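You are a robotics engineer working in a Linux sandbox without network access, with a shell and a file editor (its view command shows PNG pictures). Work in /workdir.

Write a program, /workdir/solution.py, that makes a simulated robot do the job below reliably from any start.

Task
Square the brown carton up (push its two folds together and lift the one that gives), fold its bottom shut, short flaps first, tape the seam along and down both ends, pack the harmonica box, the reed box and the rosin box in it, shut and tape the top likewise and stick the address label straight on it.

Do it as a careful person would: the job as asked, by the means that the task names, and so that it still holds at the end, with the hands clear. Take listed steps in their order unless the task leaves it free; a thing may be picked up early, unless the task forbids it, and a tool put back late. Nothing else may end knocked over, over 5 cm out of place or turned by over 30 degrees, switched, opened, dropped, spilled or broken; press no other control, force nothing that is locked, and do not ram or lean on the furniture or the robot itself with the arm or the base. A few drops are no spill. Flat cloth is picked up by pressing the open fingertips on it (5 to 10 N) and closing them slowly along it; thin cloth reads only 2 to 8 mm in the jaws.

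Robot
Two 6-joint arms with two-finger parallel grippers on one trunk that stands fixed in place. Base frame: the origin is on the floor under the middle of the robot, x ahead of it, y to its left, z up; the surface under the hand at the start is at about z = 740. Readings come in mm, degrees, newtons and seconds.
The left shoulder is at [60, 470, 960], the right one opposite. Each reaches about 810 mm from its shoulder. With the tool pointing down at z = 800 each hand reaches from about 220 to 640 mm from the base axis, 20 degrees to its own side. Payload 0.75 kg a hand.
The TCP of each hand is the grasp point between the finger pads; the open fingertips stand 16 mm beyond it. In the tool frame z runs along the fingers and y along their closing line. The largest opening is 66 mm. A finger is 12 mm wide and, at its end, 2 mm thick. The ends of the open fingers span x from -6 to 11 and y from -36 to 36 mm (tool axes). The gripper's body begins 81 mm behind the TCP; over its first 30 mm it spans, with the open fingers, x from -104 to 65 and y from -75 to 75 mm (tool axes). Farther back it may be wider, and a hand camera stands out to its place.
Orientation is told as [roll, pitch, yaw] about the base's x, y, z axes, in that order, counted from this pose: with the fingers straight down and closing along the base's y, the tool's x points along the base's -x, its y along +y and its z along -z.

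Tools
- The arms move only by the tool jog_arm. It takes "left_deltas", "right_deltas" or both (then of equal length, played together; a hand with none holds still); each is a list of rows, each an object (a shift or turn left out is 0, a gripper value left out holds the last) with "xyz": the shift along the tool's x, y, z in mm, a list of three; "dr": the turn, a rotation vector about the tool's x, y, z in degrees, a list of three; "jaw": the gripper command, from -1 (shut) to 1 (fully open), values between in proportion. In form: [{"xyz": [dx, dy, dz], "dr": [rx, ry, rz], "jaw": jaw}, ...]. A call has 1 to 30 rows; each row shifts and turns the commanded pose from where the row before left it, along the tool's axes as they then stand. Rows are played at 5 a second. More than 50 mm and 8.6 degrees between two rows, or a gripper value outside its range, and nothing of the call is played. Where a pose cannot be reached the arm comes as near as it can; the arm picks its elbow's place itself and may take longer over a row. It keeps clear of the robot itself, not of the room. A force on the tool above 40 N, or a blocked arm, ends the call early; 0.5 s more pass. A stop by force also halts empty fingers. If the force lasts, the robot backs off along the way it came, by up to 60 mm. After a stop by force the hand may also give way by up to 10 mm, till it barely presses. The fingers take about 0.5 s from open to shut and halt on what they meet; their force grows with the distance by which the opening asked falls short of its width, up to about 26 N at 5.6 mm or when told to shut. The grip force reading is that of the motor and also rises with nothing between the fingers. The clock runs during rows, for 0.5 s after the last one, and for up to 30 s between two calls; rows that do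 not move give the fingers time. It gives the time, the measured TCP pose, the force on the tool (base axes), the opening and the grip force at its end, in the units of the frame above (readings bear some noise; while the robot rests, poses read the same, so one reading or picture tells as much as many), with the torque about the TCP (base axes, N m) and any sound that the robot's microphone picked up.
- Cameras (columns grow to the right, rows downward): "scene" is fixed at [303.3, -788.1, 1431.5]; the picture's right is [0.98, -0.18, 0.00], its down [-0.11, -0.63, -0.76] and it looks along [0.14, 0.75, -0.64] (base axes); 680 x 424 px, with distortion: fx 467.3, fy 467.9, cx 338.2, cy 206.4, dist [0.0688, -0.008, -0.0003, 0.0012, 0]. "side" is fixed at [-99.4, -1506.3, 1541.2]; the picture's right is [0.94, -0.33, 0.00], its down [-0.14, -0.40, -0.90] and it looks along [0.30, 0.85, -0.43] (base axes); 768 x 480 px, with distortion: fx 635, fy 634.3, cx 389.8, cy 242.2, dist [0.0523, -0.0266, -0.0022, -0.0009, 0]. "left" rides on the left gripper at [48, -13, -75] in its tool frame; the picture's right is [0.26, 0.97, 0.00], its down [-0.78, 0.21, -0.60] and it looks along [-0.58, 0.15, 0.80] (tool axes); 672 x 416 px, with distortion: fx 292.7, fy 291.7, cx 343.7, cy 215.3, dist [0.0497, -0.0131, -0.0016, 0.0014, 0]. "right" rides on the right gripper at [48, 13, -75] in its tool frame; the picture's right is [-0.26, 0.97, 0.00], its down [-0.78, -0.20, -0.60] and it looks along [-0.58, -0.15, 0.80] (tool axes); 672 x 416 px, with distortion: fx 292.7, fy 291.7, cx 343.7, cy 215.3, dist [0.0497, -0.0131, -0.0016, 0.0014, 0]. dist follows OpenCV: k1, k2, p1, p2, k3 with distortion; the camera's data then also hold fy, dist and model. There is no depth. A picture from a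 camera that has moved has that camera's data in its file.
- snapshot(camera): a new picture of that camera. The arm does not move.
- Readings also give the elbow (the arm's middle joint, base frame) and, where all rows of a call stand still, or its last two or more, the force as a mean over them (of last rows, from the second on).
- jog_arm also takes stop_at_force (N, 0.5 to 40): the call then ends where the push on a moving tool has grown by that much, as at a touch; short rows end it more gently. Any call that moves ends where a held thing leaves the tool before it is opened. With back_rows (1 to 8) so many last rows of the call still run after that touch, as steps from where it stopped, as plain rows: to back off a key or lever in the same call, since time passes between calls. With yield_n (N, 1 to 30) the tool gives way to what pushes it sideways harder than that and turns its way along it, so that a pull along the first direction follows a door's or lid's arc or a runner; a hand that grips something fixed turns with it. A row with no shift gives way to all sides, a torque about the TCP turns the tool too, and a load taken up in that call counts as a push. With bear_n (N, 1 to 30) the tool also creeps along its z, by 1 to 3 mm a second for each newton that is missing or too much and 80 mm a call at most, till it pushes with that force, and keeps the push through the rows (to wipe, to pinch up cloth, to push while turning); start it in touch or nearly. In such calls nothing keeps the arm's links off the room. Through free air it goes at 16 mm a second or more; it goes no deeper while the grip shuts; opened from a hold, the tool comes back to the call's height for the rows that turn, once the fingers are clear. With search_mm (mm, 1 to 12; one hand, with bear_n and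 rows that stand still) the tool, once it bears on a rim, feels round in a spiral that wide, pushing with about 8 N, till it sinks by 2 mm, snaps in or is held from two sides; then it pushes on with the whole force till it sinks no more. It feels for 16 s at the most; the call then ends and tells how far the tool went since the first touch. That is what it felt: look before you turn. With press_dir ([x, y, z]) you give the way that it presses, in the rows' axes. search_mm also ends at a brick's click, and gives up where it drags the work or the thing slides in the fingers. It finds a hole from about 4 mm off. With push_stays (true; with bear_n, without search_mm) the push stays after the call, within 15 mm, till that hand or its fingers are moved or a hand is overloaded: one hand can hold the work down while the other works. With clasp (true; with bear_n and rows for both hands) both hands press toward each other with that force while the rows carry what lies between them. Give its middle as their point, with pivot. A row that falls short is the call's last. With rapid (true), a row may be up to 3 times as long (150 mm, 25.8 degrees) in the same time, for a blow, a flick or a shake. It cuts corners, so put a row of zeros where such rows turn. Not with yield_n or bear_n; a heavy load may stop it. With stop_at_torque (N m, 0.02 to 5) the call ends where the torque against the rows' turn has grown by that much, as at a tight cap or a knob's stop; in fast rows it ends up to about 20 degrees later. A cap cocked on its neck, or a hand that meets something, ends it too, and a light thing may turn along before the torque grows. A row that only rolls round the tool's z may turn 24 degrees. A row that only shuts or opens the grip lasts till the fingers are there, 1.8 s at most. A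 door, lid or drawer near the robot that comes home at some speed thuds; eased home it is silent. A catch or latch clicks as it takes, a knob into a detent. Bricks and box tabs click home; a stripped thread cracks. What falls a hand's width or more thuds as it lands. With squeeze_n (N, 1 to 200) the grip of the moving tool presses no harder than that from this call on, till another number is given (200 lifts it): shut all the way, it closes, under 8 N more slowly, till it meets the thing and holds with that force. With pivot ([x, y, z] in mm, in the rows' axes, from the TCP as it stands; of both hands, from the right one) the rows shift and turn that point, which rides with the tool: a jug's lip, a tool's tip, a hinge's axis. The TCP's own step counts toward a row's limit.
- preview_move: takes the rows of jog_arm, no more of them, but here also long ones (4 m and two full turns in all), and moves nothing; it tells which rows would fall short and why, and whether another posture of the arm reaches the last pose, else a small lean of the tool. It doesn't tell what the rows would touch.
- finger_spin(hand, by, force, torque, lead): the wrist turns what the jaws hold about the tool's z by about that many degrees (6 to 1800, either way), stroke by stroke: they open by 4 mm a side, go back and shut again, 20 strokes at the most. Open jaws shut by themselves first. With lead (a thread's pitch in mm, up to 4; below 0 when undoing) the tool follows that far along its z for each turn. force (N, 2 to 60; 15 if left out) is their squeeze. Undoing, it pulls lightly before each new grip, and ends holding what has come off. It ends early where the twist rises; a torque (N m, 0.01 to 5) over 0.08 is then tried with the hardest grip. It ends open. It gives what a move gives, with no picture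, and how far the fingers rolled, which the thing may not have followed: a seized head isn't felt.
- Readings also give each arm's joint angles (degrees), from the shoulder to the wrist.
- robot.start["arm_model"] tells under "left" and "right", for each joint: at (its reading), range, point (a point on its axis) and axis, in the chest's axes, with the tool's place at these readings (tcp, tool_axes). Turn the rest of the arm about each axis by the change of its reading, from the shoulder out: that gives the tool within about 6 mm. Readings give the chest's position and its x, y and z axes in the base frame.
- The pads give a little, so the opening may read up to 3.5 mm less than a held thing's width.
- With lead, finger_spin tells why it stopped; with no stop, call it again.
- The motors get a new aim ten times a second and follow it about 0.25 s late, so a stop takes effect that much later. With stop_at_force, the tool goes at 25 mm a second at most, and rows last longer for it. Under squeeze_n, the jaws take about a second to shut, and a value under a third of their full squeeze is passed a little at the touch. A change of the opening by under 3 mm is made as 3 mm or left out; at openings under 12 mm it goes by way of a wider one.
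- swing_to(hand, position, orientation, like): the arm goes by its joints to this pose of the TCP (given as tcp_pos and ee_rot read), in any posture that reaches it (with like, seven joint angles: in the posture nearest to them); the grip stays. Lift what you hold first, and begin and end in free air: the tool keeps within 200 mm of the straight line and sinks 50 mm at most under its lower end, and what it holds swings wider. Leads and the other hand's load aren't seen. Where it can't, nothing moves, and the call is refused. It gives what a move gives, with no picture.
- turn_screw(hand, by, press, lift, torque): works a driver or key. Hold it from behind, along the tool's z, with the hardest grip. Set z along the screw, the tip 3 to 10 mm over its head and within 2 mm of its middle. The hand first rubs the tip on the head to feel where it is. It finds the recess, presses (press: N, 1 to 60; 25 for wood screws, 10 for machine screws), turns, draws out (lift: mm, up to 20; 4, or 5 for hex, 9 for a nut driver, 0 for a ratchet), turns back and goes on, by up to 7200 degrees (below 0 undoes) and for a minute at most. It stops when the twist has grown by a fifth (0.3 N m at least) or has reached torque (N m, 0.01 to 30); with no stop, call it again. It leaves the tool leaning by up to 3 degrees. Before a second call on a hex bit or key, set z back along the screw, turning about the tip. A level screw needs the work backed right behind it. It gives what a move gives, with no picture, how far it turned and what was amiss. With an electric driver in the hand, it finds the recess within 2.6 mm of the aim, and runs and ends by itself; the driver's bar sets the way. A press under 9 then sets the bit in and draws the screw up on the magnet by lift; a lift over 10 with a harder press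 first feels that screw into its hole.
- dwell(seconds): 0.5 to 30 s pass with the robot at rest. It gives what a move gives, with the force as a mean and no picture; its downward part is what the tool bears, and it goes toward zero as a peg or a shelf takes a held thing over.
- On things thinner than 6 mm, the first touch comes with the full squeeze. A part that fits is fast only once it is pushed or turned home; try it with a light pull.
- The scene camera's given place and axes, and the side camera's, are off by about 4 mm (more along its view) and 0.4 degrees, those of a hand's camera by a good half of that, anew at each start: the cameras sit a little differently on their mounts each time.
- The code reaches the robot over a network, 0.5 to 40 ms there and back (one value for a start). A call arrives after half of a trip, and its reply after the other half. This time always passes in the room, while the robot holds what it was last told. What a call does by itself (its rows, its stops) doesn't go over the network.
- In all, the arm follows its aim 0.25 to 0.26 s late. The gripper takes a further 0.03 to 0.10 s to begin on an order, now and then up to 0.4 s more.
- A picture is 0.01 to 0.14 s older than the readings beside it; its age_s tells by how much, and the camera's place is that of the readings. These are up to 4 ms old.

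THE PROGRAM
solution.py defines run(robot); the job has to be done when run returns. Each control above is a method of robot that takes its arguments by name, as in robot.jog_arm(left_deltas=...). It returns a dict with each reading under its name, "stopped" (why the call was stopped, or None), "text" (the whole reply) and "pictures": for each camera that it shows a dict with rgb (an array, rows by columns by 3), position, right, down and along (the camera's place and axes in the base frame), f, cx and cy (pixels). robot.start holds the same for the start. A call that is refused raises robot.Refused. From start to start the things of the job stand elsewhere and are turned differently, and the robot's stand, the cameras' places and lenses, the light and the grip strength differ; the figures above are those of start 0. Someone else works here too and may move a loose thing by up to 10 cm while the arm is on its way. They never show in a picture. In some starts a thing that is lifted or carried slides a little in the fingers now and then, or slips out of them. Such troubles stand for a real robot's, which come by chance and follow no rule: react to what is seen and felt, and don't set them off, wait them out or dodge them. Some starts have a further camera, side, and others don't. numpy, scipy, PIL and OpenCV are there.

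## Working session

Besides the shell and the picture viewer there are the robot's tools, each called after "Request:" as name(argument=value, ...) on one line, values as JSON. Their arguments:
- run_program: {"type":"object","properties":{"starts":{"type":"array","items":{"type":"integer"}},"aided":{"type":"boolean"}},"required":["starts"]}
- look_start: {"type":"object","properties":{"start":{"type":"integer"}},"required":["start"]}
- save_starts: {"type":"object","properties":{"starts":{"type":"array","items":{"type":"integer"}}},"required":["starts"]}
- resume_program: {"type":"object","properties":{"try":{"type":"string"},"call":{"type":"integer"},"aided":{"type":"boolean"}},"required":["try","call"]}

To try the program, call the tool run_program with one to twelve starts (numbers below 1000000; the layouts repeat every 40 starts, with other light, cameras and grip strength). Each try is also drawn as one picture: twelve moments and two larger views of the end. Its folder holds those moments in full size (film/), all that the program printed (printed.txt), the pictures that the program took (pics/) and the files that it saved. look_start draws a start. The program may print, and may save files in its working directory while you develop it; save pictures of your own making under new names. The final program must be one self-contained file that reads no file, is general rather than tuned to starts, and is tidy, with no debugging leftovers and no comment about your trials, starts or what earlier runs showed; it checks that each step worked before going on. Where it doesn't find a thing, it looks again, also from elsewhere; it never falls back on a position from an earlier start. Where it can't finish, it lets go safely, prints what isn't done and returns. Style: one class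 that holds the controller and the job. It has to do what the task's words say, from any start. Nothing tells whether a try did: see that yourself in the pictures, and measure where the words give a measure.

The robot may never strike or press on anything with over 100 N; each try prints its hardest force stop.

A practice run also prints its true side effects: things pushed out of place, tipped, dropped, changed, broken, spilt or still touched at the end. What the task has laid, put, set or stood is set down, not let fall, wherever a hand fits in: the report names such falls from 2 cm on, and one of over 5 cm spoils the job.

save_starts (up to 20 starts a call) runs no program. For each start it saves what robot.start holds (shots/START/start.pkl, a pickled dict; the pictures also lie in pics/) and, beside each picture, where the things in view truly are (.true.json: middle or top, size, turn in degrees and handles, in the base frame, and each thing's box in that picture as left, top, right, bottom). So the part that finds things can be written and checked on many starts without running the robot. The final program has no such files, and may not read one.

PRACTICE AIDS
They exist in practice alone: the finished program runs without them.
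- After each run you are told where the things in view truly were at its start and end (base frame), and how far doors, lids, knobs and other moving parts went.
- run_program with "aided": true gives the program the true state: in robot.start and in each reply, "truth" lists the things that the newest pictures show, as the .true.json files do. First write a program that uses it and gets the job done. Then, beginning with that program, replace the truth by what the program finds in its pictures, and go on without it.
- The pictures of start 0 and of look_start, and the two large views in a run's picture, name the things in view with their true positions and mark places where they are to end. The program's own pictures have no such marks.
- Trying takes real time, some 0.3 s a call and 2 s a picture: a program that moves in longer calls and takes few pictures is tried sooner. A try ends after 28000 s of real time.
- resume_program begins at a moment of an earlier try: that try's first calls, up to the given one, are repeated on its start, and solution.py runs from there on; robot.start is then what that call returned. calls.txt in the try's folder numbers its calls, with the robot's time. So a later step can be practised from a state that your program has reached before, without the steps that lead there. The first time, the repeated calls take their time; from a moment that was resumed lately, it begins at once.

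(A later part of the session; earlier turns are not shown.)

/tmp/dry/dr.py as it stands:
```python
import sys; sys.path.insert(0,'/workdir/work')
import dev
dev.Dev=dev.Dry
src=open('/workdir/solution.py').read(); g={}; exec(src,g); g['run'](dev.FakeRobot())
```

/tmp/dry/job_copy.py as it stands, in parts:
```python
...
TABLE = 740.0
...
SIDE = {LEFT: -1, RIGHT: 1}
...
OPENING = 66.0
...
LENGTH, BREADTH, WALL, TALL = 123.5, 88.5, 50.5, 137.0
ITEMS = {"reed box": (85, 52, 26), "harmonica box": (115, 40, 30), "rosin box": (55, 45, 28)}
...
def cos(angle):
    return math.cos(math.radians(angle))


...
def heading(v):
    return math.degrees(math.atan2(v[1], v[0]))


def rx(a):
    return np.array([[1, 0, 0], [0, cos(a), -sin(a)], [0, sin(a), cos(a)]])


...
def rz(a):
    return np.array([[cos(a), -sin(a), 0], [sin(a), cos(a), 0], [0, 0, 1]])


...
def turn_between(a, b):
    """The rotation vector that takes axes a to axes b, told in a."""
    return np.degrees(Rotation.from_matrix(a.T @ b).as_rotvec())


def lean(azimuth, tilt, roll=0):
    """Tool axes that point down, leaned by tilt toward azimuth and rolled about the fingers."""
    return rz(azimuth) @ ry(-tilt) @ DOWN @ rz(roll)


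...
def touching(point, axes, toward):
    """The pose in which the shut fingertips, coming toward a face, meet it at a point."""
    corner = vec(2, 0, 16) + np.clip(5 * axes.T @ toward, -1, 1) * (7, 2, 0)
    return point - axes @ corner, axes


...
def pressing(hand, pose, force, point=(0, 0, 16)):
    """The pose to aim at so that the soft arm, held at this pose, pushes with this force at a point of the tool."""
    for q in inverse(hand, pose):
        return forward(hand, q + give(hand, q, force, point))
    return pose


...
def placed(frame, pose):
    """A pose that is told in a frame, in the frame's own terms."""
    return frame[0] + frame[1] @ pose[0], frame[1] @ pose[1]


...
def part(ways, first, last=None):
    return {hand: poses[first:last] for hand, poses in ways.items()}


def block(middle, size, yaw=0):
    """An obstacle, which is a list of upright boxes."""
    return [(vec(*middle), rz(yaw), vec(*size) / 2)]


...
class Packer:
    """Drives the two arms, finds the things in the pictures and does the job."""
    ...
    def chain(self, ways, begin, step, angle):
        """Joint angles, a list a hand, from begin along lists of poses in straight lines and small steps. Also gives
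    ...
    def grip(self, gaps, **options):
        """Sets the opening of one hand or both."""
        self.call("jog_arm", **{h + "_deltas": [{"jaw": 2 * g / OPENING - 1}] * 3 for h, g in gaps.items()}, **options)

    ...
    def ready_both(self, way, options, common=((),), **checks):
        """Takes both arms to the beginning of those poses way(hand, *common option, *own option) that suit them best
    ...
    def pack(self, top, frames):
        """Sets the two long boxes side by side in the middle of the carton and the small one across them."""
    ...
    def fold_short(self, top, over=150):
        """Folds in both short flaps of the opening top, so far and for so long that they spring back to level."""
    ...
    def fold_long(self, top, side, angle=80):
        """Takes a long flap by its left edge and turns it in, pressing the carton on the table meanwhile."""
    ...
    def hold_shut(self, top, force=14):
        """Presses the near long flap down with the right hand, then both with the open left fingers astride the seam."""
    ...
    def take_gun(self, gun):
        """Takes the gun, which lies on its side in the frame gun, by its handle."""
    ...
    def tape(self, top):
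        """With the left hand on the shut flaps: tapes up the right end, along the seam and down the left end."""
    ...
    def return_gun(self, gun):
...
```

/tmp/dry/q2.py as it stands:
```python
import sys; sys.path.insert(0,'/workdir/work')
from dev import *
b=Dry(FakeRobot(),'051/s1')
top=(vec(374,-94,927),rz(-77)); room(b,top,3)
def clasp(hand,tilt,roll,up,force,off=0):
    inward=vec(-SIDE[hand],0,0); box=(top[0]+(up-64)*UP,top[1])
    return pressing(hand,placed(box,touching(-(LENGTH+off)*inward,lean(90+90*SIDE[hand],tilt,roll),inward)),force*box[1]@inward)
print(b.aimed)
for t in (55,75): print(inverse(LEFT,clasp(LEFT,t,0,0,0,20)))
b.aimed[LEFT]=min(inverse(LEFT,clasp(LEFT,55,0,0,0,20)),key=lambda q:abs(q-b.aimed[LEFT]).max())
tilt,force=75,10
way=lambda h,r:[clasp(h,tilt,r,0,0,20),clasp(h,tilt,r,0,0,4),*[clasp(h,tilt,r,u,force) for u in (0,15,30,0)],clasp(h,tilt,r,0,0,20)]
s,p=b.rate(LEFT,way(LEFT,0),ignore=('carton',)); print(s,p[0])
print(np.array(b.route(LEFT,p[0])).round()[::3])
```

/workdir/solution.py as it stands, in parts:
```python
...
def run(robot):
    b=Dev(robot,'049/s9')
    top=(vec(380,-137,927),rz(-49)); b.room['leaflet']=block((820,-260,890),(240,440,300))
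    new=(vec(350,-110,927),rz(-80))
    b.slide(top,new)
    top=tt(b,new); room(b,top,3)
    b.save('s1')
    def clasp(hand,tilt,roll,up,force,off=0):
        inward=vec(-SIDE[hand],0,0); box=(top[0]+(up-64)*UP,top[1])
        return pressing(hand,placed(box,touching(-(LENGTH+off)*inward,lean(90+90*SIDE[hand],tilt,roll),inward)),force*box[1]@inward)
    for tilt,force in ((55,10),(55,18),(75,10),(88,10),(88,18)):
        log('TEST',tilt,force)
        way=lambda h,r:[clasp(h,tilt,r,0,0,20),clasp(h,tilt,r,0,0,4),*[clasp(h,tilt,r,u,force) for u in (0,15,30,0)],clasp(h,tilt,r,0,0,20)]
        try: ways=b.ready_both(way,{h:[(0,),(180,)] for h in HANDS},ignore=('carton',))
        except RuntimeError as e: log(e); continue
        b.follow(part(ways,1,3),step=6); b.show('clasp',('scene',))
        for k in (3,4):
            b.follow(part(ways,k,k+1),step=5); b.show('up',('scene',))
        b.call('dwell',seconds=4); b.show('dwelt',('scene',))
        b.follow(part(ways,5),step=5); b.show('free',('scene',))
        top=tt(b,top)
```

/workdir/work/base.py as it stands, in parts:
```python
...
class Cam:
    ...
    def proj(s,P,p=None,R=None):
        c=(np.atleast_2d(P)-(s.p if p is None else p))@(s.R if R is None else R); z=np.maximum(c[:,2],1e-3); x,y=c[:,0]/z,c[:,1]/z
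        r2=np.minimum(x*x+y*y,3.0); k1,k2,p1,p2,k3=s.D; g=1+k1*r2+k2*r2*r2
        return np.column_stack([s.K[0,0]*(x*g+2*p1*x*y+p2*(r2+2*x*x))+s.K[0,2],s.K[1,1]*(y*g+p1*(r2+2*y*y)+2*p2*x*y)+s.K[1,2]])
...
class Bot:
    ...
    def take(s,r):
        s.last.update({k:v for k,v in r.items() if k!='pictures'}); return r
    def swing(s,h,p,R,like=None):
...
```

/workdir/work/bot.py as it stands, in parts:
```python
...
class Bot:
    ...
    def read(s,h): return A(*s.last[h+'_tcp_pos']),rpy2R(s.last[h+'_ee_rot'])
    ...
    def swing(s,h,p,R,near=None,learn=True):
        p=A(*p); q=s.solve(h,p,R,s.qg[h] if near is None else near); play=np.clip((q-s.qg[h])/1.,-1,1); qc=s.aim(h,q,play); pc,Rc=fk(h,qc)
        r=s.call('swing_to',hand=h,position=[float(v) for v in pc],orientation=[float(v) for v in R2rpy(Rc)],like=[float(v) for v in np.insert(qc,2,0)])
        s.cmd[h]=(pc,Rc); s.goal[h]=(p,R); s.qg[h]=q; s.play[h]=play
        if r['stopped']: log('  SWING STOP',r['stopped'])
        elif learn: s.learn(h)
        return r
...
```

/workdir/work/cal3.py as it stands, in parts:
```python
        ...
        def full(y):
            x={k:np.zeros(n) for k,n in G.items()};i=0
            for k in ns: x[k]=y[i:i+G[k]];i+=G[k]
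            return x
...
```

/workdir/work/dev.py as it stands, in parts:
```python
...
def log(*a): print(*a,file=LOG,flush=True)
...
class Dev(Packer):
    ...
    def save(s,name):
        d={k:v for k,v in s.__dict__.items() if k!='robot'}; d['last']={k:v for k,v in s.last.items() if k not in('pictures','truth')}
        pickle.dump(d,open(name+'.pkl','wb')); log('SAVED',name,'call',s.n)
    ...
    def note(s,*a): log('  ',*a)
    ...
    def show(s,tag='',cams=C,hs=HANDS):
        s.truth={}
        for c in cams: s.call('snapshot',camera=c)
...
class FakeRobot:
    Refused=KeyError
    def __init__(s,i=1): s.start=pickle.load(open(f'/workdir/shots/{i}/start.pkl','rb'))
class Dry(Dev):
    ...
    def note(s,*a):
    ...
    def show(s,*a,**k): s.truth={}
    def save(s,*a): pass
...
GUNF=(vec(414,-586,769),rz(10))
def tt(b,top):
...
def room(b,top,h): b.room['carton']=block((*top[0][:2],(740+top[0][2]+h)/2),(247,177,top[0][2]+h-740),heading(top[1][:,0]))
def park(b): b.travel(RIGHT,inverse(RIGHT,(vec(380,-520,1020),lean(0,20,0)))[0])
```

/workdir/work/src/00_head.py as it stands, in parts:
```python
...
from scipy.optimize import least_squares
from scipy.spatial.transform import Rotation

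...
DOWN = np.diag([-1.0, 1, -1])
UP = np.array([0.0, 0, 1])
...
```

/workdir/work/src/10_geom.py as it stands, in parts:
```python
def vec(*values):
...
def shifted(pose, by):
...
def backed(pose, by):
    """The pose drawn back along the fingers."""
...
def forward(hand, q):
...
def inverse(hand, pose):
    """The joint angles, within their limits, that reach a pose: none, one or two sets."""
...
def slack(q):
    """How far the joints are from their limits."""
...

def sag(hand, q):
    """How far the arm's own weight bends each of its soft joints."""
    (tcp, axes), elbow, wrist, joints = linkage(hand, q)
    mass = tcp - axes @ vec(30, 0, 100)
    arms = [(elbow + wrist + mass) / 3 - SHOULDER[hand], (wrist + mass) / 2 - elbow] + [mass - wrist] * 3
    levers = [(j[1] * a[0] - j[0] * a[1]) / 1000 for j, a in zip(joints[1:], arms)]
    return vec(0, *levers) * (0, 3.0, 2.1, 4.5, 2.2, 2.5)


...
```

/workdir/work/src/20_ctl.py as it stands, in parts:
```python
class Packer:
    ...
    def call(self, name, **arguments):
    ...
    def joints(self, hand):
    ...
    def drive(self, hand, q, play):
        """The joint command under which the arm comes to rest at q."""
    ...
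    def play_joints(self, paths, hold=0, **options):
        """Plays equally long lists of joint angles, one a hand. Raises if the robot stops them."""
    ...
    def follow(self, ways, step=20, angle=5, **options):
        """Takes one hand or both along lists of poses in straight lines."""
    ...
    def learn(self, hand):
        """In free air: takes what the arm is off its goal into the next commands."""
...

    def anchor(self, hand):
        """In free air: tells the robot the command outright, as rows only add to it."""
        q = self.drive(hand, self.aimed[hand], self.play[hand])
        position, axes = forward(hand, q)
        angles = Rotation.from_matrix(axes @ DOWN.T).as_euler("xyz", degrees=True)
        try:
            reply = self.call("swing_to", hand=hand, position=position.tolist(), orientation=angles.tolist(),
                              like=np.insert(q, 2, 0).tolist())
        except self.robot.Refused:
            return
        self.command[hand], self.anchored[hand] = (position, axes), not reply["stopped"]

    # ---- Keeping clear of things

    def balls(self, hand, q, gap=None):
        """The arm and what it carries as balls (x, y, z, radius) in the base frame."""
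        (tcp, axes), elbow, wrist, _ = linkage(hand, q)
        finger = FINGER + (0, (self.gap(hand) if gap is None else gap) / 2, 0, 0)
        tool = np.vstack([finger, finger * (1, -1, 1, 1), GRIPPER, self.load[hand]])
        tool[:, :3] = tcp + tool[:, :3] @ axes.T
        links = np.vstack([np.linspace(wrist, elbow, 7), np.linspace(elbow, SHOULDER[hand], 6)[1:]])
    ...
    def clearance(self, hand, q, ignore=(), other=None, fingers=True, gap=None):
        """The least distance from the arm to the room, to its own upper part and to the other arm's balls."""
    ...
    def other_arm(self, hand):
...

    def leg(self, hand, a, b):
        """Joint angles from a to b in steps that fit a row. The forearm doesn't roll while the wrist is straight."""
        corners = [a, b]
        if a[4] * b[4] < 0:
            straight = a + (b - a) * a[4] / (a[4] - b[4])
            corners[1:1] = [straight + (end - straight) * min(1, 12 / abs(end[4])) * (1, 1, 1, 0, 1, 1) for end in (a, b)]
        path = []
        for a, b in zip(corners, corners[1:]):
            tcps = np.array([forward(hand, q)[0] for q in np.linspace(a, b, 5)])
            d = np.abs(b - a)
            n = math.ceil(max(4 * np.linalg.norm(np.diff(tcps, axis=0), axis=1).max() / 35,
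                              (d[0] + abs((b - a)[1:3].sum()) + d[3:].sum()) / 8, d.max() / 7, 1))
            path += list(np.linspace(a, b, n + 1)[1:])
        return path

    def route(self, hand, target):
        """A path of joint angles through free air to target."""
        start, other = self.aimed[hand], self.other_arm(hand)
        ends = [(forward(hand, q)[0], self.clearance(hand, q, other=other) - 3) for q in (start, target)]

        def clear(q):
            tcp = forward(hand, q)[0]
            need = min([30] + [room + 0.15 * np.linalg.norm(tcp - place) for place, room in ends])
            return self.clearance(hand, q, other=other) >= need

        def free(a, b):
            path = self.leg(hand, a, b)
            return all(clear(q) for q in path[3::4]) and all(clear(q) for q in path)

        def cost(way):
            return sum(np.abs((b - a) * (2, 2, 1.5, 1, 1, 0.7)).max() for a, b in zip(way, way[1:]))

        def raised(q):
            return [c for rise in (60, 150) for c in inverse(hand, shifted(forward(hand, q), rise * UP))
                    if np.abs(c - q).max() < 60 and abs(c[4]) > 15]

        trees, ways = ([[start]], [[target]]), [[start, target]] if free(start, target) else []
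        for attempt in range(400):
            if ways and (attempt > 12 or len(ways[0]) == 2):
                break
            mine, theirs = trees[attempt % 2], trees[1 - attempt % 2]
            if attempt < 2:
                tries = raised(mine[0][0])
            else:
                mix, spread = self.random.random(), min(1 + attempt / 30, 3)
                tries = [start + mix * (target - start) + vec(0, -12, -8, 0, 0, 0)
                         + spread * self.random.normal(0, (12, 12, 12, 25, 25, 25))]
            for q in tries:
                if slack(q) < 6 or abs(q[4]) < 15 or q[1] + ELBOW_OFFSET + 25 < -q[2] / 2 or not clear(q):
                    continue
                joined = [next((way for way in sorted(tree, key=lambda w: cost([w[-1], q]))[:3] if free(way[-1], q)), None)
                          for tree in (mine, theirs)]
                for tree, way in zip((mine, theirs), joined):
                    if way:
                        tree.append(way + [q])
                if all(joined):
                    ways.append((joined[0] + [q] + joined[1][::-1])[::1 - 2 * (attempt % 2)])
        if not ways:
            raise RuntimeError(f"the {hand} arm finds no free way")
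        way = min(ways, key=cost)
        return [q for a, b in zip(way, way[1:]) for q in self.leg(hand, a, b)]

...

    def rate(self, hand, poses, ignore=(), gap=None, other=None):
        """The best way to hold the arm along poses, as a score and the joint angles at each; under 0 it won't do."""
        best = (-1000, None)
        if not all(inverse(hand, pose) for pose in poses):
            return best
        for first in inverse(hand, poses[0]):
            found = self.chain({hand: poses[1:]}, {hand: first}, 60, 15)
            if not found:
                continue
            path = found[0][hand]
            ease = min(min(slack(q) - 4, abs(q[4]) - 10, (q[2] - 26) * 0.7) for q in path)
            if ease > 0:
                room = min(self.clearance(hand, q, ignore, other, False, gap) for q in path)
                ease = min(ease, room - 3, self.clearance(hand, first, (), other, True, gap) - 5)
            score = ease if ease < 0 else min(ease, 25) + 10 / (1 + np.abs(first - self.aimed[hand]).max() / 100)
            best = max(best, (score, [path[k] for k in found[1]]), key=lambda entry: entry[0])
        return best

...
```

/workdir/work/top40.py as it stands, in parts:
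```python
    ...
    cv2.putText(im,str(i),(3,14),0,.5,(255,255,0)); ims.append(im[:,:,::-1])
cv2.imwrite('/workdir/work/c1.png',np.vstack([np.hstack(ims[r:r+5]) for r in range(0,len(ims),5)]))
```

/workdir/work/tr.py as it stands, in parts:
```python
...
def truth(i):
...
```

```bash
cd /workdir; python3 - <<'E'
p='work/src/20_ctl.py'; s=open(p).read()
a=s.index('    def leg(self'); b=s.index('    def rate(self')
s=s[:a]+'''    def route(self, hand, target):
        """The legs, as pairs of joint angles, of a way through free air to target."""
        start, other = self.aimed[hand], self.other_arm(hand)
        ends = [(forward(hand, q)[0], self.clearance(hand, q, other=other) - 3) for q in (start, target)]

        def clear(q):
            tcp = forward(hand, q)[0]
            need = min([30] + [room + 0.15 * np.linalg.norm(tcp - place) for place, room in ends])
            return self.clearance(hand, q, other=other) >= need

        def free(a, b):
            path = [q for leg in legs(a, b) for q in strides(hand, *leg)]
            return all(clear(q) for q in path[3::4]) and all(clear(q) for q in path)

        def exits(q):
            poses = [shifted(backed(forward(hand, q), back), rise * UP) for back, rise in ((0, 60), (50, 30), (0, 150), (80, 100))]
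            return ([c for pose in poses for c in inverse(hand, pose) if np.abs(c - q).max() < 60]
                    + [vec(q[0], -15, 110, *q[3:]), vec(15, -25, 115, *q[3:])])

        nodes, fresh, known = [start, target], exits(start) + exits(target), {}
        for spread in np.linspace(1, 3, 6):
            nodes += [q for q in fresh if slack(q) > 5 and abs(q[4]) > 14 and clear(q)]
            costs = np.array([[20 + np.abs((b - a) * (2, 2, 1.5, 1, 1, 0.7)).max() + 60 * (a[4] * b[4] < 0) for b in nodes]
                              for a in nodes])
            while True:
                for edge, fine in known.items():
                    costs[edge] *= fine
                before = dijkstra(costs, indices=0, return_predecessors=True)[1]
                if before[1] < 0:
                    break
                edges = [(before[1], 1)]
                while edges[0][0]:
                    edges.insert(0, (before[edges[0][0]], edges[0][0]))
                for i, j in edges:
                    if (i, j) not in known:
                        known[i, j] = known[j, i] = free(nodes[i], nodes[j])
                    if not known[i, j]:
                        break
                else:
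                    return [leg for i, j in edges for leg in legs(nodes[i], nodes[j])]
            fresh = [start + self.random.random() * (target - start) + vec(0, -12, -8, 0, 0, 0)
                     + spread * self.random.normal(0, (12, 12, 12, 25, 25, 25)) for _ in range(25)]
        raise RuntimeError(f"the {hand} arm finds no free way")

    def travel(self, hand, target):
        """Takes the arm through free air to these joint angles."""
        for _ in range(3):
            for straightens, group in itertools.groupby(self.route(hand, target), lambda leg: leg[0][4] * leg[1][4] < 0):
                path = [q for leg in group for q in strides(hand, *leg)]
                if not (straightens and self.swing(hand, path[-1])):
                    self.play_joints({hand: path})
                if np.abs(self.joints(hand) - path[-1]).max() > 12:
                    self.note("astray", self.joints(hand), path[-1])
                    self.adopt(hand)
                    break
            else:
                if not self.anchored[hand]:
                    self.swing(hand, target)
                self.learn(hand)
                return
        raise RuntimeError(f"the {hand} arm doesn't get where it is sent")

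'''+s[b:]
a=s.index('    def anchor(self'); b=s.index('    # ---- Keeping clear')
s=s[:a]+'''    def swing(self, hand, target):
        """In free air: moves the arm by its joints, and so sets its command outright, which rows only add to."""
        q = self.drive(hand, target, self.play[hand])
        position, axes = forward(hand, q)
        angles = Rotation.from_matrix(axes @ DOWN.T).as_euler("xyz", degrees=True)
        try:
            reply = self.call("swing_to", hand=hand, position=position.tolist(), orientation=angles.tolist(),
                              like=np.insert(q, 2, 0).tolist())
        except self.robot.Refused as refusal:
            self.note("swing refused", refusal)
            return False
        self.aimed[hand], self.command[hand], self.anchored[hand] = target, (position, axes), not reply["stopped"]
        return True

    def adopt(self, hand):
        """Goes on from where the arm is, after it has failed to follow."""
        self.aimed[hand], self.play[hand], self.anchored[hand] = self.joints(hand), np.zeros(6), False
        if not self.swing(hand, self.aimed[hand]):
            raise RuntimeError(f"the {hand} arm doesn't follow")

'''+s[b:]
open(p,'w').write(s)
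p='work/src/10_geom.py'; s=open(p).read()
s=s.replace('''def sag(hand, q):''','''def legs(a, b):
    """The way between two sets of joint angles, split so that the forearm doesn't roll while the wrist is straight."""
    if a[4] * b[4] >= 0:
        return [(a, b)]
    straight = a + (b - a) * a[4] / (a[4] - b[4])
    first, last = (straight + (end - straight) * min(1, 12 / abs(end[4])) * (1, 1, 1, 0, 1, 1) for end in (a, b))
    return [(a, first), (first, last), (last, b)]


def strides(hand, a, b):
    """Joint angles from a to b in steps that fit a row."""
    tcps = np.array([forward(hand, q)[0] for q in np.linspace(a, b, 5)])
    d = np.abs(b - a)
    n = math.ceil(max(4 * np.linalg.norm(np.diff(tcps, axis=0), axis=1).max() / 35,
                      (d[0] + abs((b - a)[1:3].sum()) + d[3:].sum()) / 8, d.max() / 7, 1))
    return list(np.linspace(a, b, n + 1)[1:])


def sag(hand, q):''')
open(p,'w').write(s)
p='work/src/00_head.py'; s=open(p).read()
s=s.replace("from scipy.spatial.transform","from scipy.sparse.csgraph import dijkstra\nfrom scipy.spatial.transform")
open(p,'w').write(s)
E
sed -i 's/^print(np.array(b.route.*/t=time.time(); print(np.array(b.route(LEFT,p[0]))[:,1].round(),time.time()-t)/' /tmp/dry/q2.py; cd /tmp/dry; python3 q2.py | tail -8; cd /workdir; sed -i 's/for tilt,force in ((55,10),(55,18),(75,10),(88,10),(88,18)):/for tilt,force in ((75,12),(89,12),(100,12)):/; s/^        b.follow(part(ways,1,3),step=6); b.show(.clasp.,(.scene.,))/&/' solution.py; cd /tmp/dry; python3 dr.py
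```

```text
{'left': array([ 51.8,  15.2, 106.6,  32.2,  30.6, -52.1]), 'right': array([ 14. ,   8.7, 116.8,  41.6,  59.5,  70.6])}
[array([  45.9,   20.7,  121.3,  115.4,   27.9, -137.3]), array([ 45.9,  20.7, 121.3, -64.6, -27.9,  42.7])]
[array([  43.1,   30.1,  126.5,  139.7,   56.2, -164.6]), array([ 43.1,  30.1, 126.5, -40.3, -56.2,  15.4])]
20.518009350460094 [ 43.1  30.1 126.5 -40.3 -56.2  15.4]
[[  44.   20.  124.   61.   12. -107.]
 [  42.   20.  128.   61.  -12.  -62.]
 [  38.   18.  136.  -48.  -56.   20.]
 [  43.   30.  127.  -40.  -56.   15.]] 0.08729982376098633
   both choose (35, 0) (35, 180) score 17
   both choose (0,) (180,) score 22
   astray [ 49.3  15.9 112.6   3.5  12.  -36.5] [ 46.   16.9 120.4   3.5 -12.  -16.3]
   astray [ 49.3  15.9 112.6  -5.8  12.  -36.5] [ 46.   16.9 120.4  -5.8 -12.  -16.3]
   astray [ 49.3  15.9 112.6 -13.4  12.  -36.5] [ 46.   16.9 120.4 -13.4 -12.  -16.3]
left [(23, (0,)), (21, (180,))]
right [(24, (180,)), (21, (0,))]
   both choose (0,) (0,) score 15
   astray [ 49.3  15.9 112.6 -17.2  12.  -36.5] [ 46.5  19.8 118.5 -17.2 -12.  -24. ]
   astray [ 49.3  15.9 112.6 -20.6  12.  -36.5] [ 46.5  19.8 118.5 -20.6 -12.  -24. ]
   astray [ 49.3  15.9 112.6 -23.5  12.  -36.5] [ 46.5  19.8 118.5 -23.5 -12.  -24. ]
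left [(20, (0,)), (5, (180,))]
right [(15, (0,)), (7, (180,))]
   both choose (0,) (0,) score 12
   astray [ 49.3  15.9 112.6 -25.9  12.  -36.5] [ 45.9  18.  119.  -25.9 -12.  -25.1]
   astray [ 49.3  15.9 112.6 -28.1  12.  -36.5] [ 45.9  18.  119.  -28.1 -12.  -25.1]
   astray [ 49.3  15.9 112.6 -30.   12.  -36.5] [ 45.9  18.  119.  -30.  -12.  -25.1]
left [(16, (0,)), (-2, (180,))]
right [(12, (0,)), (-1, (180,))]
```

```bash
cd /workdir; cat >> work/dev.py <<'E'
def _swing(s,hand,target):
    s.aimed[hand]=target; return Packer.swing(s,hand,target)
Dry.swing=_swing
E
cd /tmp/dry; python3 dr.py
```

```text
   both choose (35, 0) (35, 180) score 17
   both choose (0,) (180,) score 22
   both choose (0,) (0,) score 16
   both choose (0,) (0,) score 18
```

Request:
resume_program(try="049_start1", call=271, aided=true)

```text
start 1: the program ran to its end; ended at 584 s after 49 calls; force stops 0; side effects: none; picture: runs/052_start1/film.png
truly, at the start (base frame, mm): brown carton middle [390.0, -165.0, 742.0], turned -90.0 degrees; harmonica box middle [274.0, 33.0, 755.0], turned 102.0 degrees; brown carton inside top [345.0, -165.0, 828.0], turned -90.0 degrees; reed box middle [369.0, 109.0, 753.0], turned -75.0 degrees; rosin box middle [513.0, 178.0, 754.0], turned 156.0 degrees; address label middle [520.0, 70.0, 815.0], turned -90.0 degrees; brown carton back wall middle [390.0, -335.0, 752.0], turned to 178.0 degrees (shut 90.0, open 0.0); brown carton back top flap middle [484.0, -335.0, 752.0], turned to 0.0 degrees (shut 90.0, open 0.0); brown carton front top flap middle [484.0, -165.0, 742.0], turned to 0.0 degrees (shut 90.0, open 0.0); brown carton left wall middle [390.0, -130.0, 749.0], turned to 2.0 degrees (shut 90.0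, open 0.0); brown carton left top flap middle [480.0, -130.0, 749.0], turned to 0.0 degrees (shut 90.0, open 0.0); brown carton back bottom flap middle [296.0, -335.0, 752.0], turned to 0.0 degrees (shut 90.0, open 0.0); brown carton front bottom flap middle [296.0, -165.0, 742.0], turned to 0.0 degrees (shut 90.0, open 0.0); brown carton left bottom flap middle [300.0, -130.0, 749.0], turned to 0.0 degrees (shut 90.0, open 0.0); label feeder middle [546.0, 70.0, 777.0], turned -90.0 degrees; blue tape gun middle [414.0, -586.0, 769.0], turned 10.0 degrees
truly, at the end (base frame, mm): brown carton middle [268.0, -112.0, 876.0], turned -78.0 degrees; harmonica box middle [365.0, 371.0, 755.0], turned -180.0 degrees; brown carton inside top [353.0, -94.0, 921.0], turned -78.0 degrees; reed box middle [368.0, 270.0, 753.0], turned 0.0 degrees; rosin box middle [513.0, 178.0, 754.0], turned 156.0 degrees; address label middle [520.0, 70.0, 815.0], turned -90.0 degrees; brown carton left wall middle [329.0, 24.0, 876.0], turned to 89.3 degrees (shut 90.0, open 0.0); brown carton right wall middle [378.0, -214.0, 876.0], turned to 89.3 degrees (shut 90.0, open 0.0); brown carton left top flap middle [329.0, 24.0, 787.0], turned to -0.0 degrees (shut 90.0, open 0.0); brown carton right top flap middle [378.0, -214.0, 787.0], turned to 0.0 degrees (shut 90.0, open 0.0); brown carton left bottom flap middle [337.0, -18.0, 923.0], turned to 89.9 degrees (shut 90.0, open 0.0); brown carton right bottom flap middle [370.0, -172.0, 923.0], turned to 89.9 degrees (shut 90.0, open 0.0); brown carton front bottom flap middle [310.0, -103.0, 927.0], turned to 90.2 degrees (shut 90.0, open 0.0); brown carton back bottom flap middle [396.0, -87.0, 927.0], turned to 90.2 degrees (shut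 90.0, open 0.0); brown carton back wall middle [439.0, -78.0, 876.0], turned to 90.7 degrees (shut 90.0, open 0.0); brown carton back top flap middle [438.0, -78.0, 783.0], turned to 0.9 degrees (shut 90.0, open 0.0)
truly, parts that move: brown carton back wall turns from 90 (shut) to 0 (open) degrees: 178 at the start, 90.6 to 178 on the way, 90.7 at the end; brown carton back top flap turns from 90 (shut) to 0 (open) degrees: 0 at the start, 0 to 1.3 on the way, 0.9 at the end; brown carton front top flap turns from 90 (shut) to 0 (open) degrees: 0 at the start, 0 to 2 on the way, 0.7 at the end; brown carton left wall turns from 90 (shut) to 0 (open) degrees: 2 at the start, 2 to 89.4 on the way, 89.3 at the end; brown carton left top flap turns from 90 (shut) to 0 (open) degrees: 0 at the start, 0 to 0 on the way, -0 at the end; brown carton back bottom flap turns from 90 (shut) to 0 (open) degrees: 0 at the start, 0 to 90.3 on the way, 90.2 at the end; brown carton front bottom flap turns from 90 (shut) to 0 (open) degrees: 0 at the start, 0 to 90.2 on the way, 90.2 at the end; brown carton left bottom flap turns from 90 (shut) to 0 (open) degrees: 0 at the start, 0 to 90 on the way, 89.9 at the end
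```

```bash
cd /workdir; work/lg | cut -c1-150 | sed 's/ bbf.*//'; grep -c swing runs/052*/calls.txt
```

```text
   both choose (35, 0) (35, 180) score 17
slid #279 t=515 L p[324  23 885] e[  5.1  11.1 -11.4] F[-2  7 -1] g65.5 R p[ 374 -247  881] e[ 10.5 -16.6  -6.1] F[ 8 -9 -2] g65.7
     carton [279.0, -121.0, 876.0] -80.0 90
free #282 t=518 L p[321  49 909] e[-1.   0.1 -3.6] F[ 5 -6 -3] g65.5 R p[ 379 -271  909] e[ 0.4  1.5 -1.4] F[-1  0 -4] g65.7
     carton [279.0, -120.0, 876.0] -80.0 90
TOP [ 364. -104.  927.] -80
SAVED s1 call 282
TEST 75 12
   both choose (0,) (180,) score 22
clasp #288 t=534 L p[338  33 864] e[ 8.9 12.3 -7.1] F[-7 22  4] g65.7 R p[ 387 -243  856] e[ 13.5 -19.6  -3.5] F[  5 -14   0] g65.7
     carton [279.0, -118.0, 876.0] -79.0 90
up #290 t=536 L p[338  33 874] e[  9.3  11.9 -11.6] F[ 2  9 -8] g65.7 R p[ 387 -243  869] e[ 13.4 -19.7  -5.2] F[  7 -14  -6] g65.7
     carton [279.0, -118.0, 888.0] -79.0 90
up #292 t=537 L p[337  33 888] e[  8.7  11.9 -12.7] F[ 1  9 -8] g65.7 R p[ 386 -243  884] e[ 12.5 -19.6  -4.9] F[  6 -13  -5] g65.7
     carton [278.0, -118.0, 903.0] -79.0 90
dwelt #294 t=542 L p[337  33 888] e[  8.3  12.3 -12.5] F[ 1  8 -6] g65.7 R p[ 386 -243  885] e[ 12.  -19.3  -4.4] F[  6 -12  -5] g65.7
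     carton [278.0, -117.0, 903.0] -80.0 90
free #296 t=546 L p[335  55 860] e[-0.8  0.7 -2.4] F[ 3 -4 -5] g65.5 R p[ 393 -263  857] e[ 0.5 -0.1 -1.5] F[-3  1  3] g65.7
     carton [275.0, -116.0, 876.0] -79.0 90
TOP [ 361. -101.  927.] -79
TEST 89 12
   both choose (0,) (0,) score 15
clasp #300 t=556 L p[329  34 866] e[ 5.1 10.3 -5.6] F[-8 21  4] g65.7 R p[ 387 -239  861] e[ 14.6 -20.2  -2.9] F[  6 -16  -3] g65.9
     carton [275.0, -117.0, 877.0] -79.0 90
up #302 t=558 L p[330  34 877] e[ 5.9 10.  -9.5] F[ 1 10 -8] g65.7 R p[ 387 -239  876] e[ 14.9 -20.2  -3.2] F[  7 -15  -6] g65.9
     carton [275.0, -117.0, 890.0] -79.0 90
up #304 t=559 L p[330  34 890] e[  5.9   9.9 -10.9] F[ 1 12 -7] g65.7 R p[ 387 -239  891] e[ 14.8 -20.2  -3.8] F[  6 -15  -6] g65.7
     carton [275.0, -117.0, 903.0] -79.0 90
dwelt #306 t=564 L p[329  35 890] e[  5.5  10.2 -10.8] F[ 1 12 -6] g65.7 R p[ 387 -238  891] e[ 14.6 -19.8  -3.1] F[  5 -14  -6] g65.7
     carton [275.0, -117.0, 904.0] -79.0 90
free #308 t=568 L p[328  54 863] e[-2.1 -1.6 -1.7] F[ 3 -2 -4] g65.5 R p[ 393 -257  864] e[ 1.6  0.7 -0.2] F[-3  0  3] g65.7
     carton [272.0, -116.0, 876.0] -79.0 90
TOP [357. -98. 927.] -79
TEST 100 12
   both choose (0,) (0,) score 18
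clasp #312 t=572 L p[327  40 869] e[ 7.2 11.1 -4.1] F[-8 21  4] g65.7 R p[ 382 -236  867] e[ 13.8 -18.8  -0.4] F[  6 -17   1] g65.7
     carton [272.0, -113.0, 877.0] -78.0 90
up #314 t=574 L p[327  40 878] e[ 7.7 10.6 -9.5] F[ 0 12 -8] g65.7 R p[ 383 -236  881] e[ 14.1 -19.5  -1.1] F[  6 -14  -6] g65.7
     carton [272.0, -113.0, 889.0] -79.0 90
up #316 t=575 L p[327  39 892] e[  8.2  10.2 -10.6] F[ 1 12 -8] g65.7 R p[ 383 -236  896] e[ 14.1 -19.4  -1.3] F[  7 -16  -5] g65.7
     carton [273.0, -113.0, 903.0] -78.0 90
dwelt #318 t=580 L p[327  40 893] e[  8.   10.5 -10.1] F[ 0 11 -8] g65.7 R p[ 382 -236  896] e[ 13.9 -19.2  -0.9] F[  6 -14  -5] g65.7
     carton [272.0, -113.0, 904.0] -79.0 90
free #320 t=583 L p[323  61 865] e[-2.9  1.1 -3.3] F[ 2 -3 -6] g65.5 R p[ 387 -255  868] e[-1.1  1.1 -0.7] F[-4  0  3] g65.7
     carton [268.0, -112.0, 876.0] -78.0 90
TOP [353. -94. 927.] -78
3
```

```bash
cd /workdir; cat > work/src/55_clasp.py <<'E'

    # ---- Moving the whole carton

    @staticmethod
    def clasp(hand, tilt, roll, box, force=12, off=0):
        """A hand's pose with its open fingertips on the short wall of its side, level with the origin of box."""
        inward = vec(-SIDE[hand], 0, 0)
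        pose = touching(-(LENGTH + off) * inward, lean(90 + 90 * SIDE[hand], tilt, roll), inward)
        return pressing(hand, placed(box, pose), (0 if off else force) * box[1] @ inward)

    def slide(self, top, new_top):
        """Clasps the carton and slides it to new_top. It only follows lengthwise, so it goes on, turns and goes on."""
        yaw, swing = heading(top[1][:, 0]), turn_between(top[1], new_top[1])[2]
        lengths = np.linalg.lstsq(np.vstack([np.column_stack([top[1][:2, 0], new_top[1][:2, 0]]), 0.1 * np.eye(2)]),
                                  [*(new_top[0] - top[0])[:2], 0, 0], rcond=None)[0]
        first = top[0] - 50 * UP
        corner = first + lengths[0] * top[1][:, 0]
        last = corner + lengths[1] * new_top[1][:, 0]
        track = [(first, top[1]), *[(corner, rz(yaw + share * swing)) for share in (0, 0.5, 1)], (last, new_top[1])]

        def way(*option):
            return [self.clasp(*option, shifted(track[0], 25 * UP), off=25), self.clasp(*option, track[0], off=4),
                    *[self.clasp(*option, box, 10) for box in track],
                    self.clasp(*option, track[-1], off=6), self.clasp(*option, shifted(track[-1], 25 * UP), off=25)]

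        self.grip({h: OPENING for h in HANDS})
        ways = self.ready_both(way, {h: list(itertools.product((35, 45, 55), (0, 180))) for h in HANDS}, ignore=("carton",))
        self.follow(part(ways, 1, -2), step=6)
        self.show("slid")
        self.follow(part(ways, -2), step=6)
        self.show("free")

    def turn_over(self, top, new_top):
        """Clasps the taped carton between the finger pads, lifts it, rolls it over and sets it down at new_top."""
        first, last = top[0] - 72 * UP, vec(*new_top[0][:2], TABLE + 72)
        aloft = vec(*(first + last)[:2] / 2, TABLE + 225)
        yaw, swing = heading(top[1][:, 0]), turn_between(top[1], new_top[1])[2]
        steps = [(first + 10 * UP, 0, 0, 25), (first, 0, 0, 4), (first, 0, 0, 0), (first + 40 * UP, 0.1, 0, 0),
                 *[(aloft, 0.5, over, 0) for over in np.linspace(0, 180, 9)],
                 *[(last + up * UP, 1, 180, off) for up, off in ((100, 0), (15, 0), (-2, 0), (0, 6), (10, 25))]]

        def way(hand, sense, roll):
            return [self.clasp(hand, 90 - 12 * cos(over), roll, (middle, rz(yaw + share * swing) @ rx(sense * over)), off=off)
                    for middle, share, over, off in steps]

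        self.grip({h: OPENING for h in HANDS})
        ways = self.ready_both(way, {h: [(0,), (180,)] for h in HANDS}, [(1,), (-1,)], ignore=("carton",))
        self.follow(part(ways, 1, 3), step=6)
        self.show("clasp")
        for k in range(3, 15, 2):
            self.follow(part(ways, k, k + 2), step=10, angle=4)
            self.show("over")
        self.follow(part(ways, -3), step=5)
        self.show("free")
E
cat > /tmp/dry/q2.py <<'E'
import sys; sys.path.insert(0,'/workdir/work')
from dev import *
for y0 in (-70,-80,-90,-100):
  for p in ((350,-105),(330,-60),(370,-160)):
    b=Dry(FakeRobot(),'049/s9'); b.room['leaflet']=block((820,-260,890),(240,440,300)); b.quiet=True
    out=[]; b.note=lambda *a: out.append(a[1:])
    top=(vec(*p,927),rz(y0)); room(b,top,3); new=(vec(335,-45,842.5),rz(y0))
    try: b.turn_over(top,new)
    except RuntimeError as e: out.append('no')
    print(y0,p,out)
E
cd /tmp/dry; python3 q2.py
```

```text
-70 (350, -105) ['no']
-70 (330, -60) ['no']
-70 (370, -160) ['no']
-80 (350, -105) [((-1, 180), (-1, 180), 'score 7')]
-80 (330, -60) [((-1, 180), (-1, 180), 'score 3')]
-80 (370, -160) [((-1, 180), (-1, 180), 'score 11')]
-90 (350, -105) [((-1, 180), (-1, 180), 'score 10')]
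-90 (330, -60) ['no']
-90 (370, -160) [((-1, 180), (-1, 180), 'score 13')]
-100 (350, -105) ['no']
-100 (330, -60) ['no']
-100 (370, -160) [((-1, 180), (-1, 180), 'score 4'), 'no']
```

```bash
cd /workdir; cat > /tmp/dry/q2.py <<'E'
import sys; sys.path.insert(0,'/workdir/work')
from dev import *
import dev
def why(b,hand,poses,ignore=('carton',)):
    out=[]
    if not all(inverse(hand,p) for p in poses): return 'unreach %s'%[i for i,p in enumerate(poses) if not inverse(hand,p)]
    for first in inverse(hand,poses[0]):
        f=b.chain({hand:poses[1:]},{hand:first},60,15)
        if not f: out.append('jump'); continue
        P=np.array(f[0][hand]); names=list(b.room)
        cl={n:min(b.clearance(hand,q,[m for m in names if m!=n],None,False) for q in P) for n in names if n not in ignore}; n=min(cl,key=cl.get)
        out.append('q4 %d..%d q5 %d..%d q6 %d..%d q3>%d q2<%d %s %d'%(P[:,3].min(),P[:,3].max(),P[:,4].min(),P[:,4].max(),P[:,5].min(),P[:,5].max(),P[:,2].min(),P[:,1].max(),n,cl[n]))
    return out
def both(s,way,options,common=((),),**k):
    for hand in HANDS:
        for o in [(*c,*o) for c in common for o in options[hand]]: print('  ',hand,o,why(s,hand,way(hand,*o)))
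    raise RuntimeError
Dry.ready_both=both
if __name__=='__main__':
  for y0,p in ((-70,(350,-105)),(-85,(350,-105))):
    b=Dry(FakeRobot(),'049/s9'); b.room['leaflet']=block((820,-260,890),(240,440,300)); b.quiet=True
    top=(vec(*p,927),rz(y0)); room(b,top,3); new=(vec(335,-45,842.5),rz(y0)); print(y0,p)
    try: b.turn_over(top,new)
    except RuntimeError as e: pass
E
cd /tmp/dry; python3 q2.py
```

```text
-70 (350, -105)
   left (1, 0) ['jump', 'jump']
   left (1, 180) ['jump']
   left (-1, 0) ['q4 147..171 q5 43..78 q6 -174..13 q3>126 q2<40 table -27', 'jump']
   left (-1, 180) ['jump']
   right (1, 0) ['jump', 'q4 -110..-95 q5 -97..-81 q6 -152..47 q3>102 q2<48 table -30']
   right (1, 180) ['q4 69..84 q5 81..97 q6 -151..46 q3>102 q2<48 table 14', 'jump']
   right (-1, 0) ['q4 69..84 q5 81..97 q6 -147..46 q3>102 q2<48 table -30', 'jump']
   right (-1, 180) ['jump', 'q4 -110..-95 q5 -97..-81 q6 -148..47 q3>102 q2<48 table 14']
-85 (350, -105)
   left (1, 0) ['jump', 'q4 -64..-44 q5 -72..-52 q6 -171..35 q3>117 q2<42 table -27']
   left (1, 180) ['q4 115..134 q5 52..71 q6 -171..34 q3>117 q2<41 table 15', 'jump']
   left (-1, 0) ['q4 115..134 q5 52..72 q6 -160..34 q3>117 q2<42 table -27', 'jump']
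   left (-1, 180) ['jump', 'q4 -64..-44 q5 -71..-52 q6 -161..35 q3>117 q2<41 table 15']
   right (1, 0) ['jump', 'q4 -98..-81 q5 -87..-74 q6 -166..40 q3>123 q2<42 table -28']
   right (1, 180) ['q4 81..98 q5 74..87 q6 -166..39 q3>123 q2<42 table 15', 'jump']
   right (-1, 0) ['q4 81..98 q5 74..87 q6 -159..39 q3>123 q2<42 table -28', 'jump']
   right (-1, 180) ['jump', 'q4 -98..-81 q5 -87..-74 q6 -159..40 q3>123 q2<42 table 15']
```

```bash
cd /workdir; python3 - <<'E'
p='work/src/55_clasp.py'; s=open(p).read()
s=s.replace('''        def way(hand, sense, roll):
            return [self.clasp(hand, 90 - 12 * cos(over), roll, (middle, rz(yaw + share * swing) @ rx(sense * over)), off=off)
                    for middle, share, over, off in steps]
''','''        def way(hand, sense, skew):
            return [self.clasp(hand, 90 - 12 * cos(over), 180, (middle, rz(yaw + share * swing) @ rx(sense * over + skew)), off=off)
                    for middle, share, over, off in steps]
''').replace("{h: [(0,), (180,)] for h in HANDS}, [(1,), (-1,)]","{h: [(0,), (18,), (-18,)] for h in HANDS}, [(1,), (-1,)]")
open(p,'w').write(s)
E
cat > /tmp/dry/q3.py <<'E'
import sys; sys.path.insert(0,'/workdir/work')
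from dev import *
for y0 in (-60,-70,-80,-90,-100):
  for p in ((350,-105),(330,-60),(370,-160)):
    b=Dry(FakeRobot(),'049/s9'); b.room['leaflet']=block((820,-260,890),(240,440,300)); b.quiet=True
    out=[]; b.note=lambda *a: out.append(a[1:])
    top=(vec(*p,927),rz(y0)); room(b,top,3); new=(vec(335,-45,842.5),rz(y0))
    try: b.turn_over(top,new)
    except RuntimeError as e: out.append('no')
    print(y0,p,out)
E
cd /tmp/dry; python3 q3.py
```

```text
-60 (350, -105) ['no']
-60 (330, -60) ['no']
-60 (370, -160) ['no']
-70 (350, -105) ['no']
-70 (330, -60) ['no']
-70 (370, -160) ['no']
-80 (350, -105) [((1, -18), (1, -18), 'score 17')]
-80 (330, -60) [((1, -18), (1, -18), 'score 17')]
-80 (370, -160) [((1, -18), (1, 0), 'score 17')]
-90 (350, -105) [((1, -18), (1, -18), 'score 17')]
-90 (330, -60) [((1, -18), (1, -18), 'score 7')]
-90 (370, -160) [((1, -18), (1, -18), 'score 18')]
-100 (350, -105) [((1, 0), (1, -18), 'score 17')]
-100 (330, -60) ['no']
-100 (370, -160) [((1, 0), (1, -18), 'score 17'), 'no']
```

```bash
cd /workdir; cat > solution.py <<'E'
import sys; sys.path.insert(0,'/workdir/work')
from dev import *
def run(robot):
    b=Dev(robot,'049/s9')
    top=(vec(380,-137,927),rz(-49)); b.room['leaflet']=block((820,-260,890),(240,440,300))
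    new=(vec(355,-105,927),rz(-85))
    b.slide(top,new)
    top=tt(b,new); room(b,top,3)
    new=(vec(335,-45,842.5),rz(-82))
    b.turn_over(top,new)
    b.save('s11')
    top=tt(b,new); room(b,top,86); park(b)
    b.F['rosin box']=(vec(513,178,754),rz(156))
    b.pack(top,b.F)
    b.show('packed',('scene','side','left')); log([(k,t['centre'],t['yaw'],t['tilt']) for k,t in b.truth.items() if k in ITEMS])
    top=tt(b,top); room(b,top,86)
    b.save('s12')
    b.fold_short(top); park(b)
    for side in (1,-1):
        top=tt(b,top); b.fold_long(top,side)
    b.save('s13')
    top=tt(b,top); room(b,top,70)
    new=(vec(395,-135,842.5),rz(-50))
    b.slide(top,new)
    top=tt(b,new); room(b,top,70)
    b.save('s14')
    b.hold_shut(top)
    top=tt(b,top); room(b,top,3)
    b.take_gun(GUNF)
    b.save('s15')
    b.tape(top)
    b.return_gun(GUNF); log(b.truth.get('blue tape gun'))
    b.save('s16')
E
cd /tmp/dry; python3 dr.py
```

```text
   both choose (35, 0) (35, 180) score 15
   both choose (1, -18) (1, -18) score 16
   reed box [-0.2  0.  -1. ] score 7
   harmonica box [-0.2  0.  -1. ] score 12
   rosin box [-0.2  0.  -1. ] score 17
   both choose (180,) (180,) score 17
   left chooses (85, 180) score 25
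   left chooses (75, 0) score 25
left [(-7, (35, 180)), (-20, (45, 0)), (-29, (55, 0)), (-1000, (55, 180)), (-1000, (45, 180)), (-1000, (35, 0))]
[312. 118. 825.] 337 [(array([ 45.,  18., 124.,  68.,  22.,  82.]), 58), (array([  45.,   18.,  124., -112.,  -22.,  -98.]), 58)]
[315.  98. 800.] 352 [(array([ 47.,  24., 120.,  74.,  20.,  77.]), 46), (array([  47.,   24.,  120., -106.,  -20., -103.]), 46)]
[310.  80. 810.] 360 [(array([ 49.,  24., 118.,  74.,  20.,  78.]), 45), (array([  49.,   24.,  118., -106.,  -20., -102.]), 45)]
[313.  55. 810.] 380 [(array([ 51.,  27., 114.,  68.,  19.,  86.]), 48), (array([  51.,   27.,  114., -112.,  -19.,  -94.]), 48)]
[285.  49. 812.] 358 [(array([ 61.,  24., 119.,  79.,   3.,  96.]), 13), (array([  61.,   24.,  119., -101.,   -3.,  -84.]), 13)]
[260.  33. 811.] 368 [(array([ 70.,  25., 117., -74.,  13., -89.]), -18), (array([ 70.,  25., 117., 106., -13.,  91.]), -18)]
[316. -32. 813.] 448 [(array([  66.,   35.,   96.,  -37.,   16., -130.]), 10), (array([ 66.,  35.,  96., 143., -16.,  50.]), 10)]
[300. -23. 800.] 438 [(array([  68.,   35.,   99.,  -39.,   16., -127.]), -5), (array([ 68.,  35.,  99., 141., -16.,  53.]), -5)]
[288.  -8. 825.] 421 [(array([  68.,   29.,  103.,  -38.,   17., -128.]), 1), (array([ 68.,  29., 103., 142., -17.,  52.]), 1)]
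right [(24, (35, 180)), (24, (35, 0)), (19, (45, 180)), (18, (45, 0)), (13, (55, 0)), (12, (55, 180))]Traceback (most recent call last):
  File "/tmp/dry/dr.py", line 4, in <module>
    src=open('/workdir/solution.py').read(); g={}; exec(src,g); g['run'](dev.FakeRobot())
                                                                ~~~~~~~~^^^^^^^^^^^^^^^^^
  File "<string>", line 24, in run
  File "/tmp/dry/job_copy.py", line 677, in slide
    ways = self.ready_both(way, {h: list(itertools.product((35, 45, 55), (0, 180))) for h in HANDS}, ignore=("carton",))
  File "/workdir/work/dev.py", line 75, in _both
    try: return Packer.ready_both(s,way,options,common,**k)
                ~~~~~~~~~~~~~~~~~^^^^^^^^^^^^^^^^^^^^^^^^^^
  File "/tmp/dry/job_copy.py", line 518, in ready_both
    raise RuntimeError("the two hands have no room or reach for the next move")
RuntimeError: the two hands have no room or reach for the next move
```

```bash
cd /workdir; cat > /tmp/dry/sh.py <<'E'
import sys; sys.path.insert(0,'/workdir/work')
from base import *
ims=[]
S=2
X,Y=np.meshgrid(np.arange(300,-40,-S),np.arange(600,-600,-S),indexing='ij')
P=np.column_stack([X.ravel(),Y.ravel(),np.full(X.size,833)])
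for i in (1,2,3,8,12,14,21,24,25,36):
    st=pickle.load(open(f'/workdir/shots/{i}/start.pkl','rb')); c=Cam(st['pictures']['scene']); print(i,c.p.round())
    uv=c.proj(P).reshape(*X.shape,2).astype(np.float32); im=cv2.remap(c.rgb,uv[...,0],uv[...,1],cv2.INTER_LINEAR)
    im=(255*(im/255.)**.5).astype(np.uint8)
    for x in range(0,300,50):
        for y in range(-600,600,50): cv2.circle(im,((600-y)//S,(300-x)//S),1,(0,255,255) if x==150 else (255,0,0),-1)
    cv2.putText(im,str(i),(3,14),0,.5,(255,255,0)); ims.append(im[:,:,::-1])
cv2.imwrite('/workdir/work/c1.png',np.vstack([np.hstack(ims[r:r+2]) for r in range(0,len(ims),2)]))
E
python3 /tmp/dry/sh.py
```

```text
1 [  68. -151. 1733.]
2 [ 241. -860. 1467.]
3 [ 819.  136. 1587.]
8 [ 857.  306. 1596.]
12 [ 116. -771. 1368.]
14 [ -65.  257. 1632.]
21 [ 788.  247. 1583.]
24 [-174.  465. 1454.]
25 [ -70.  340. 1568.]
36 [ 764. -707. 1498.]
```

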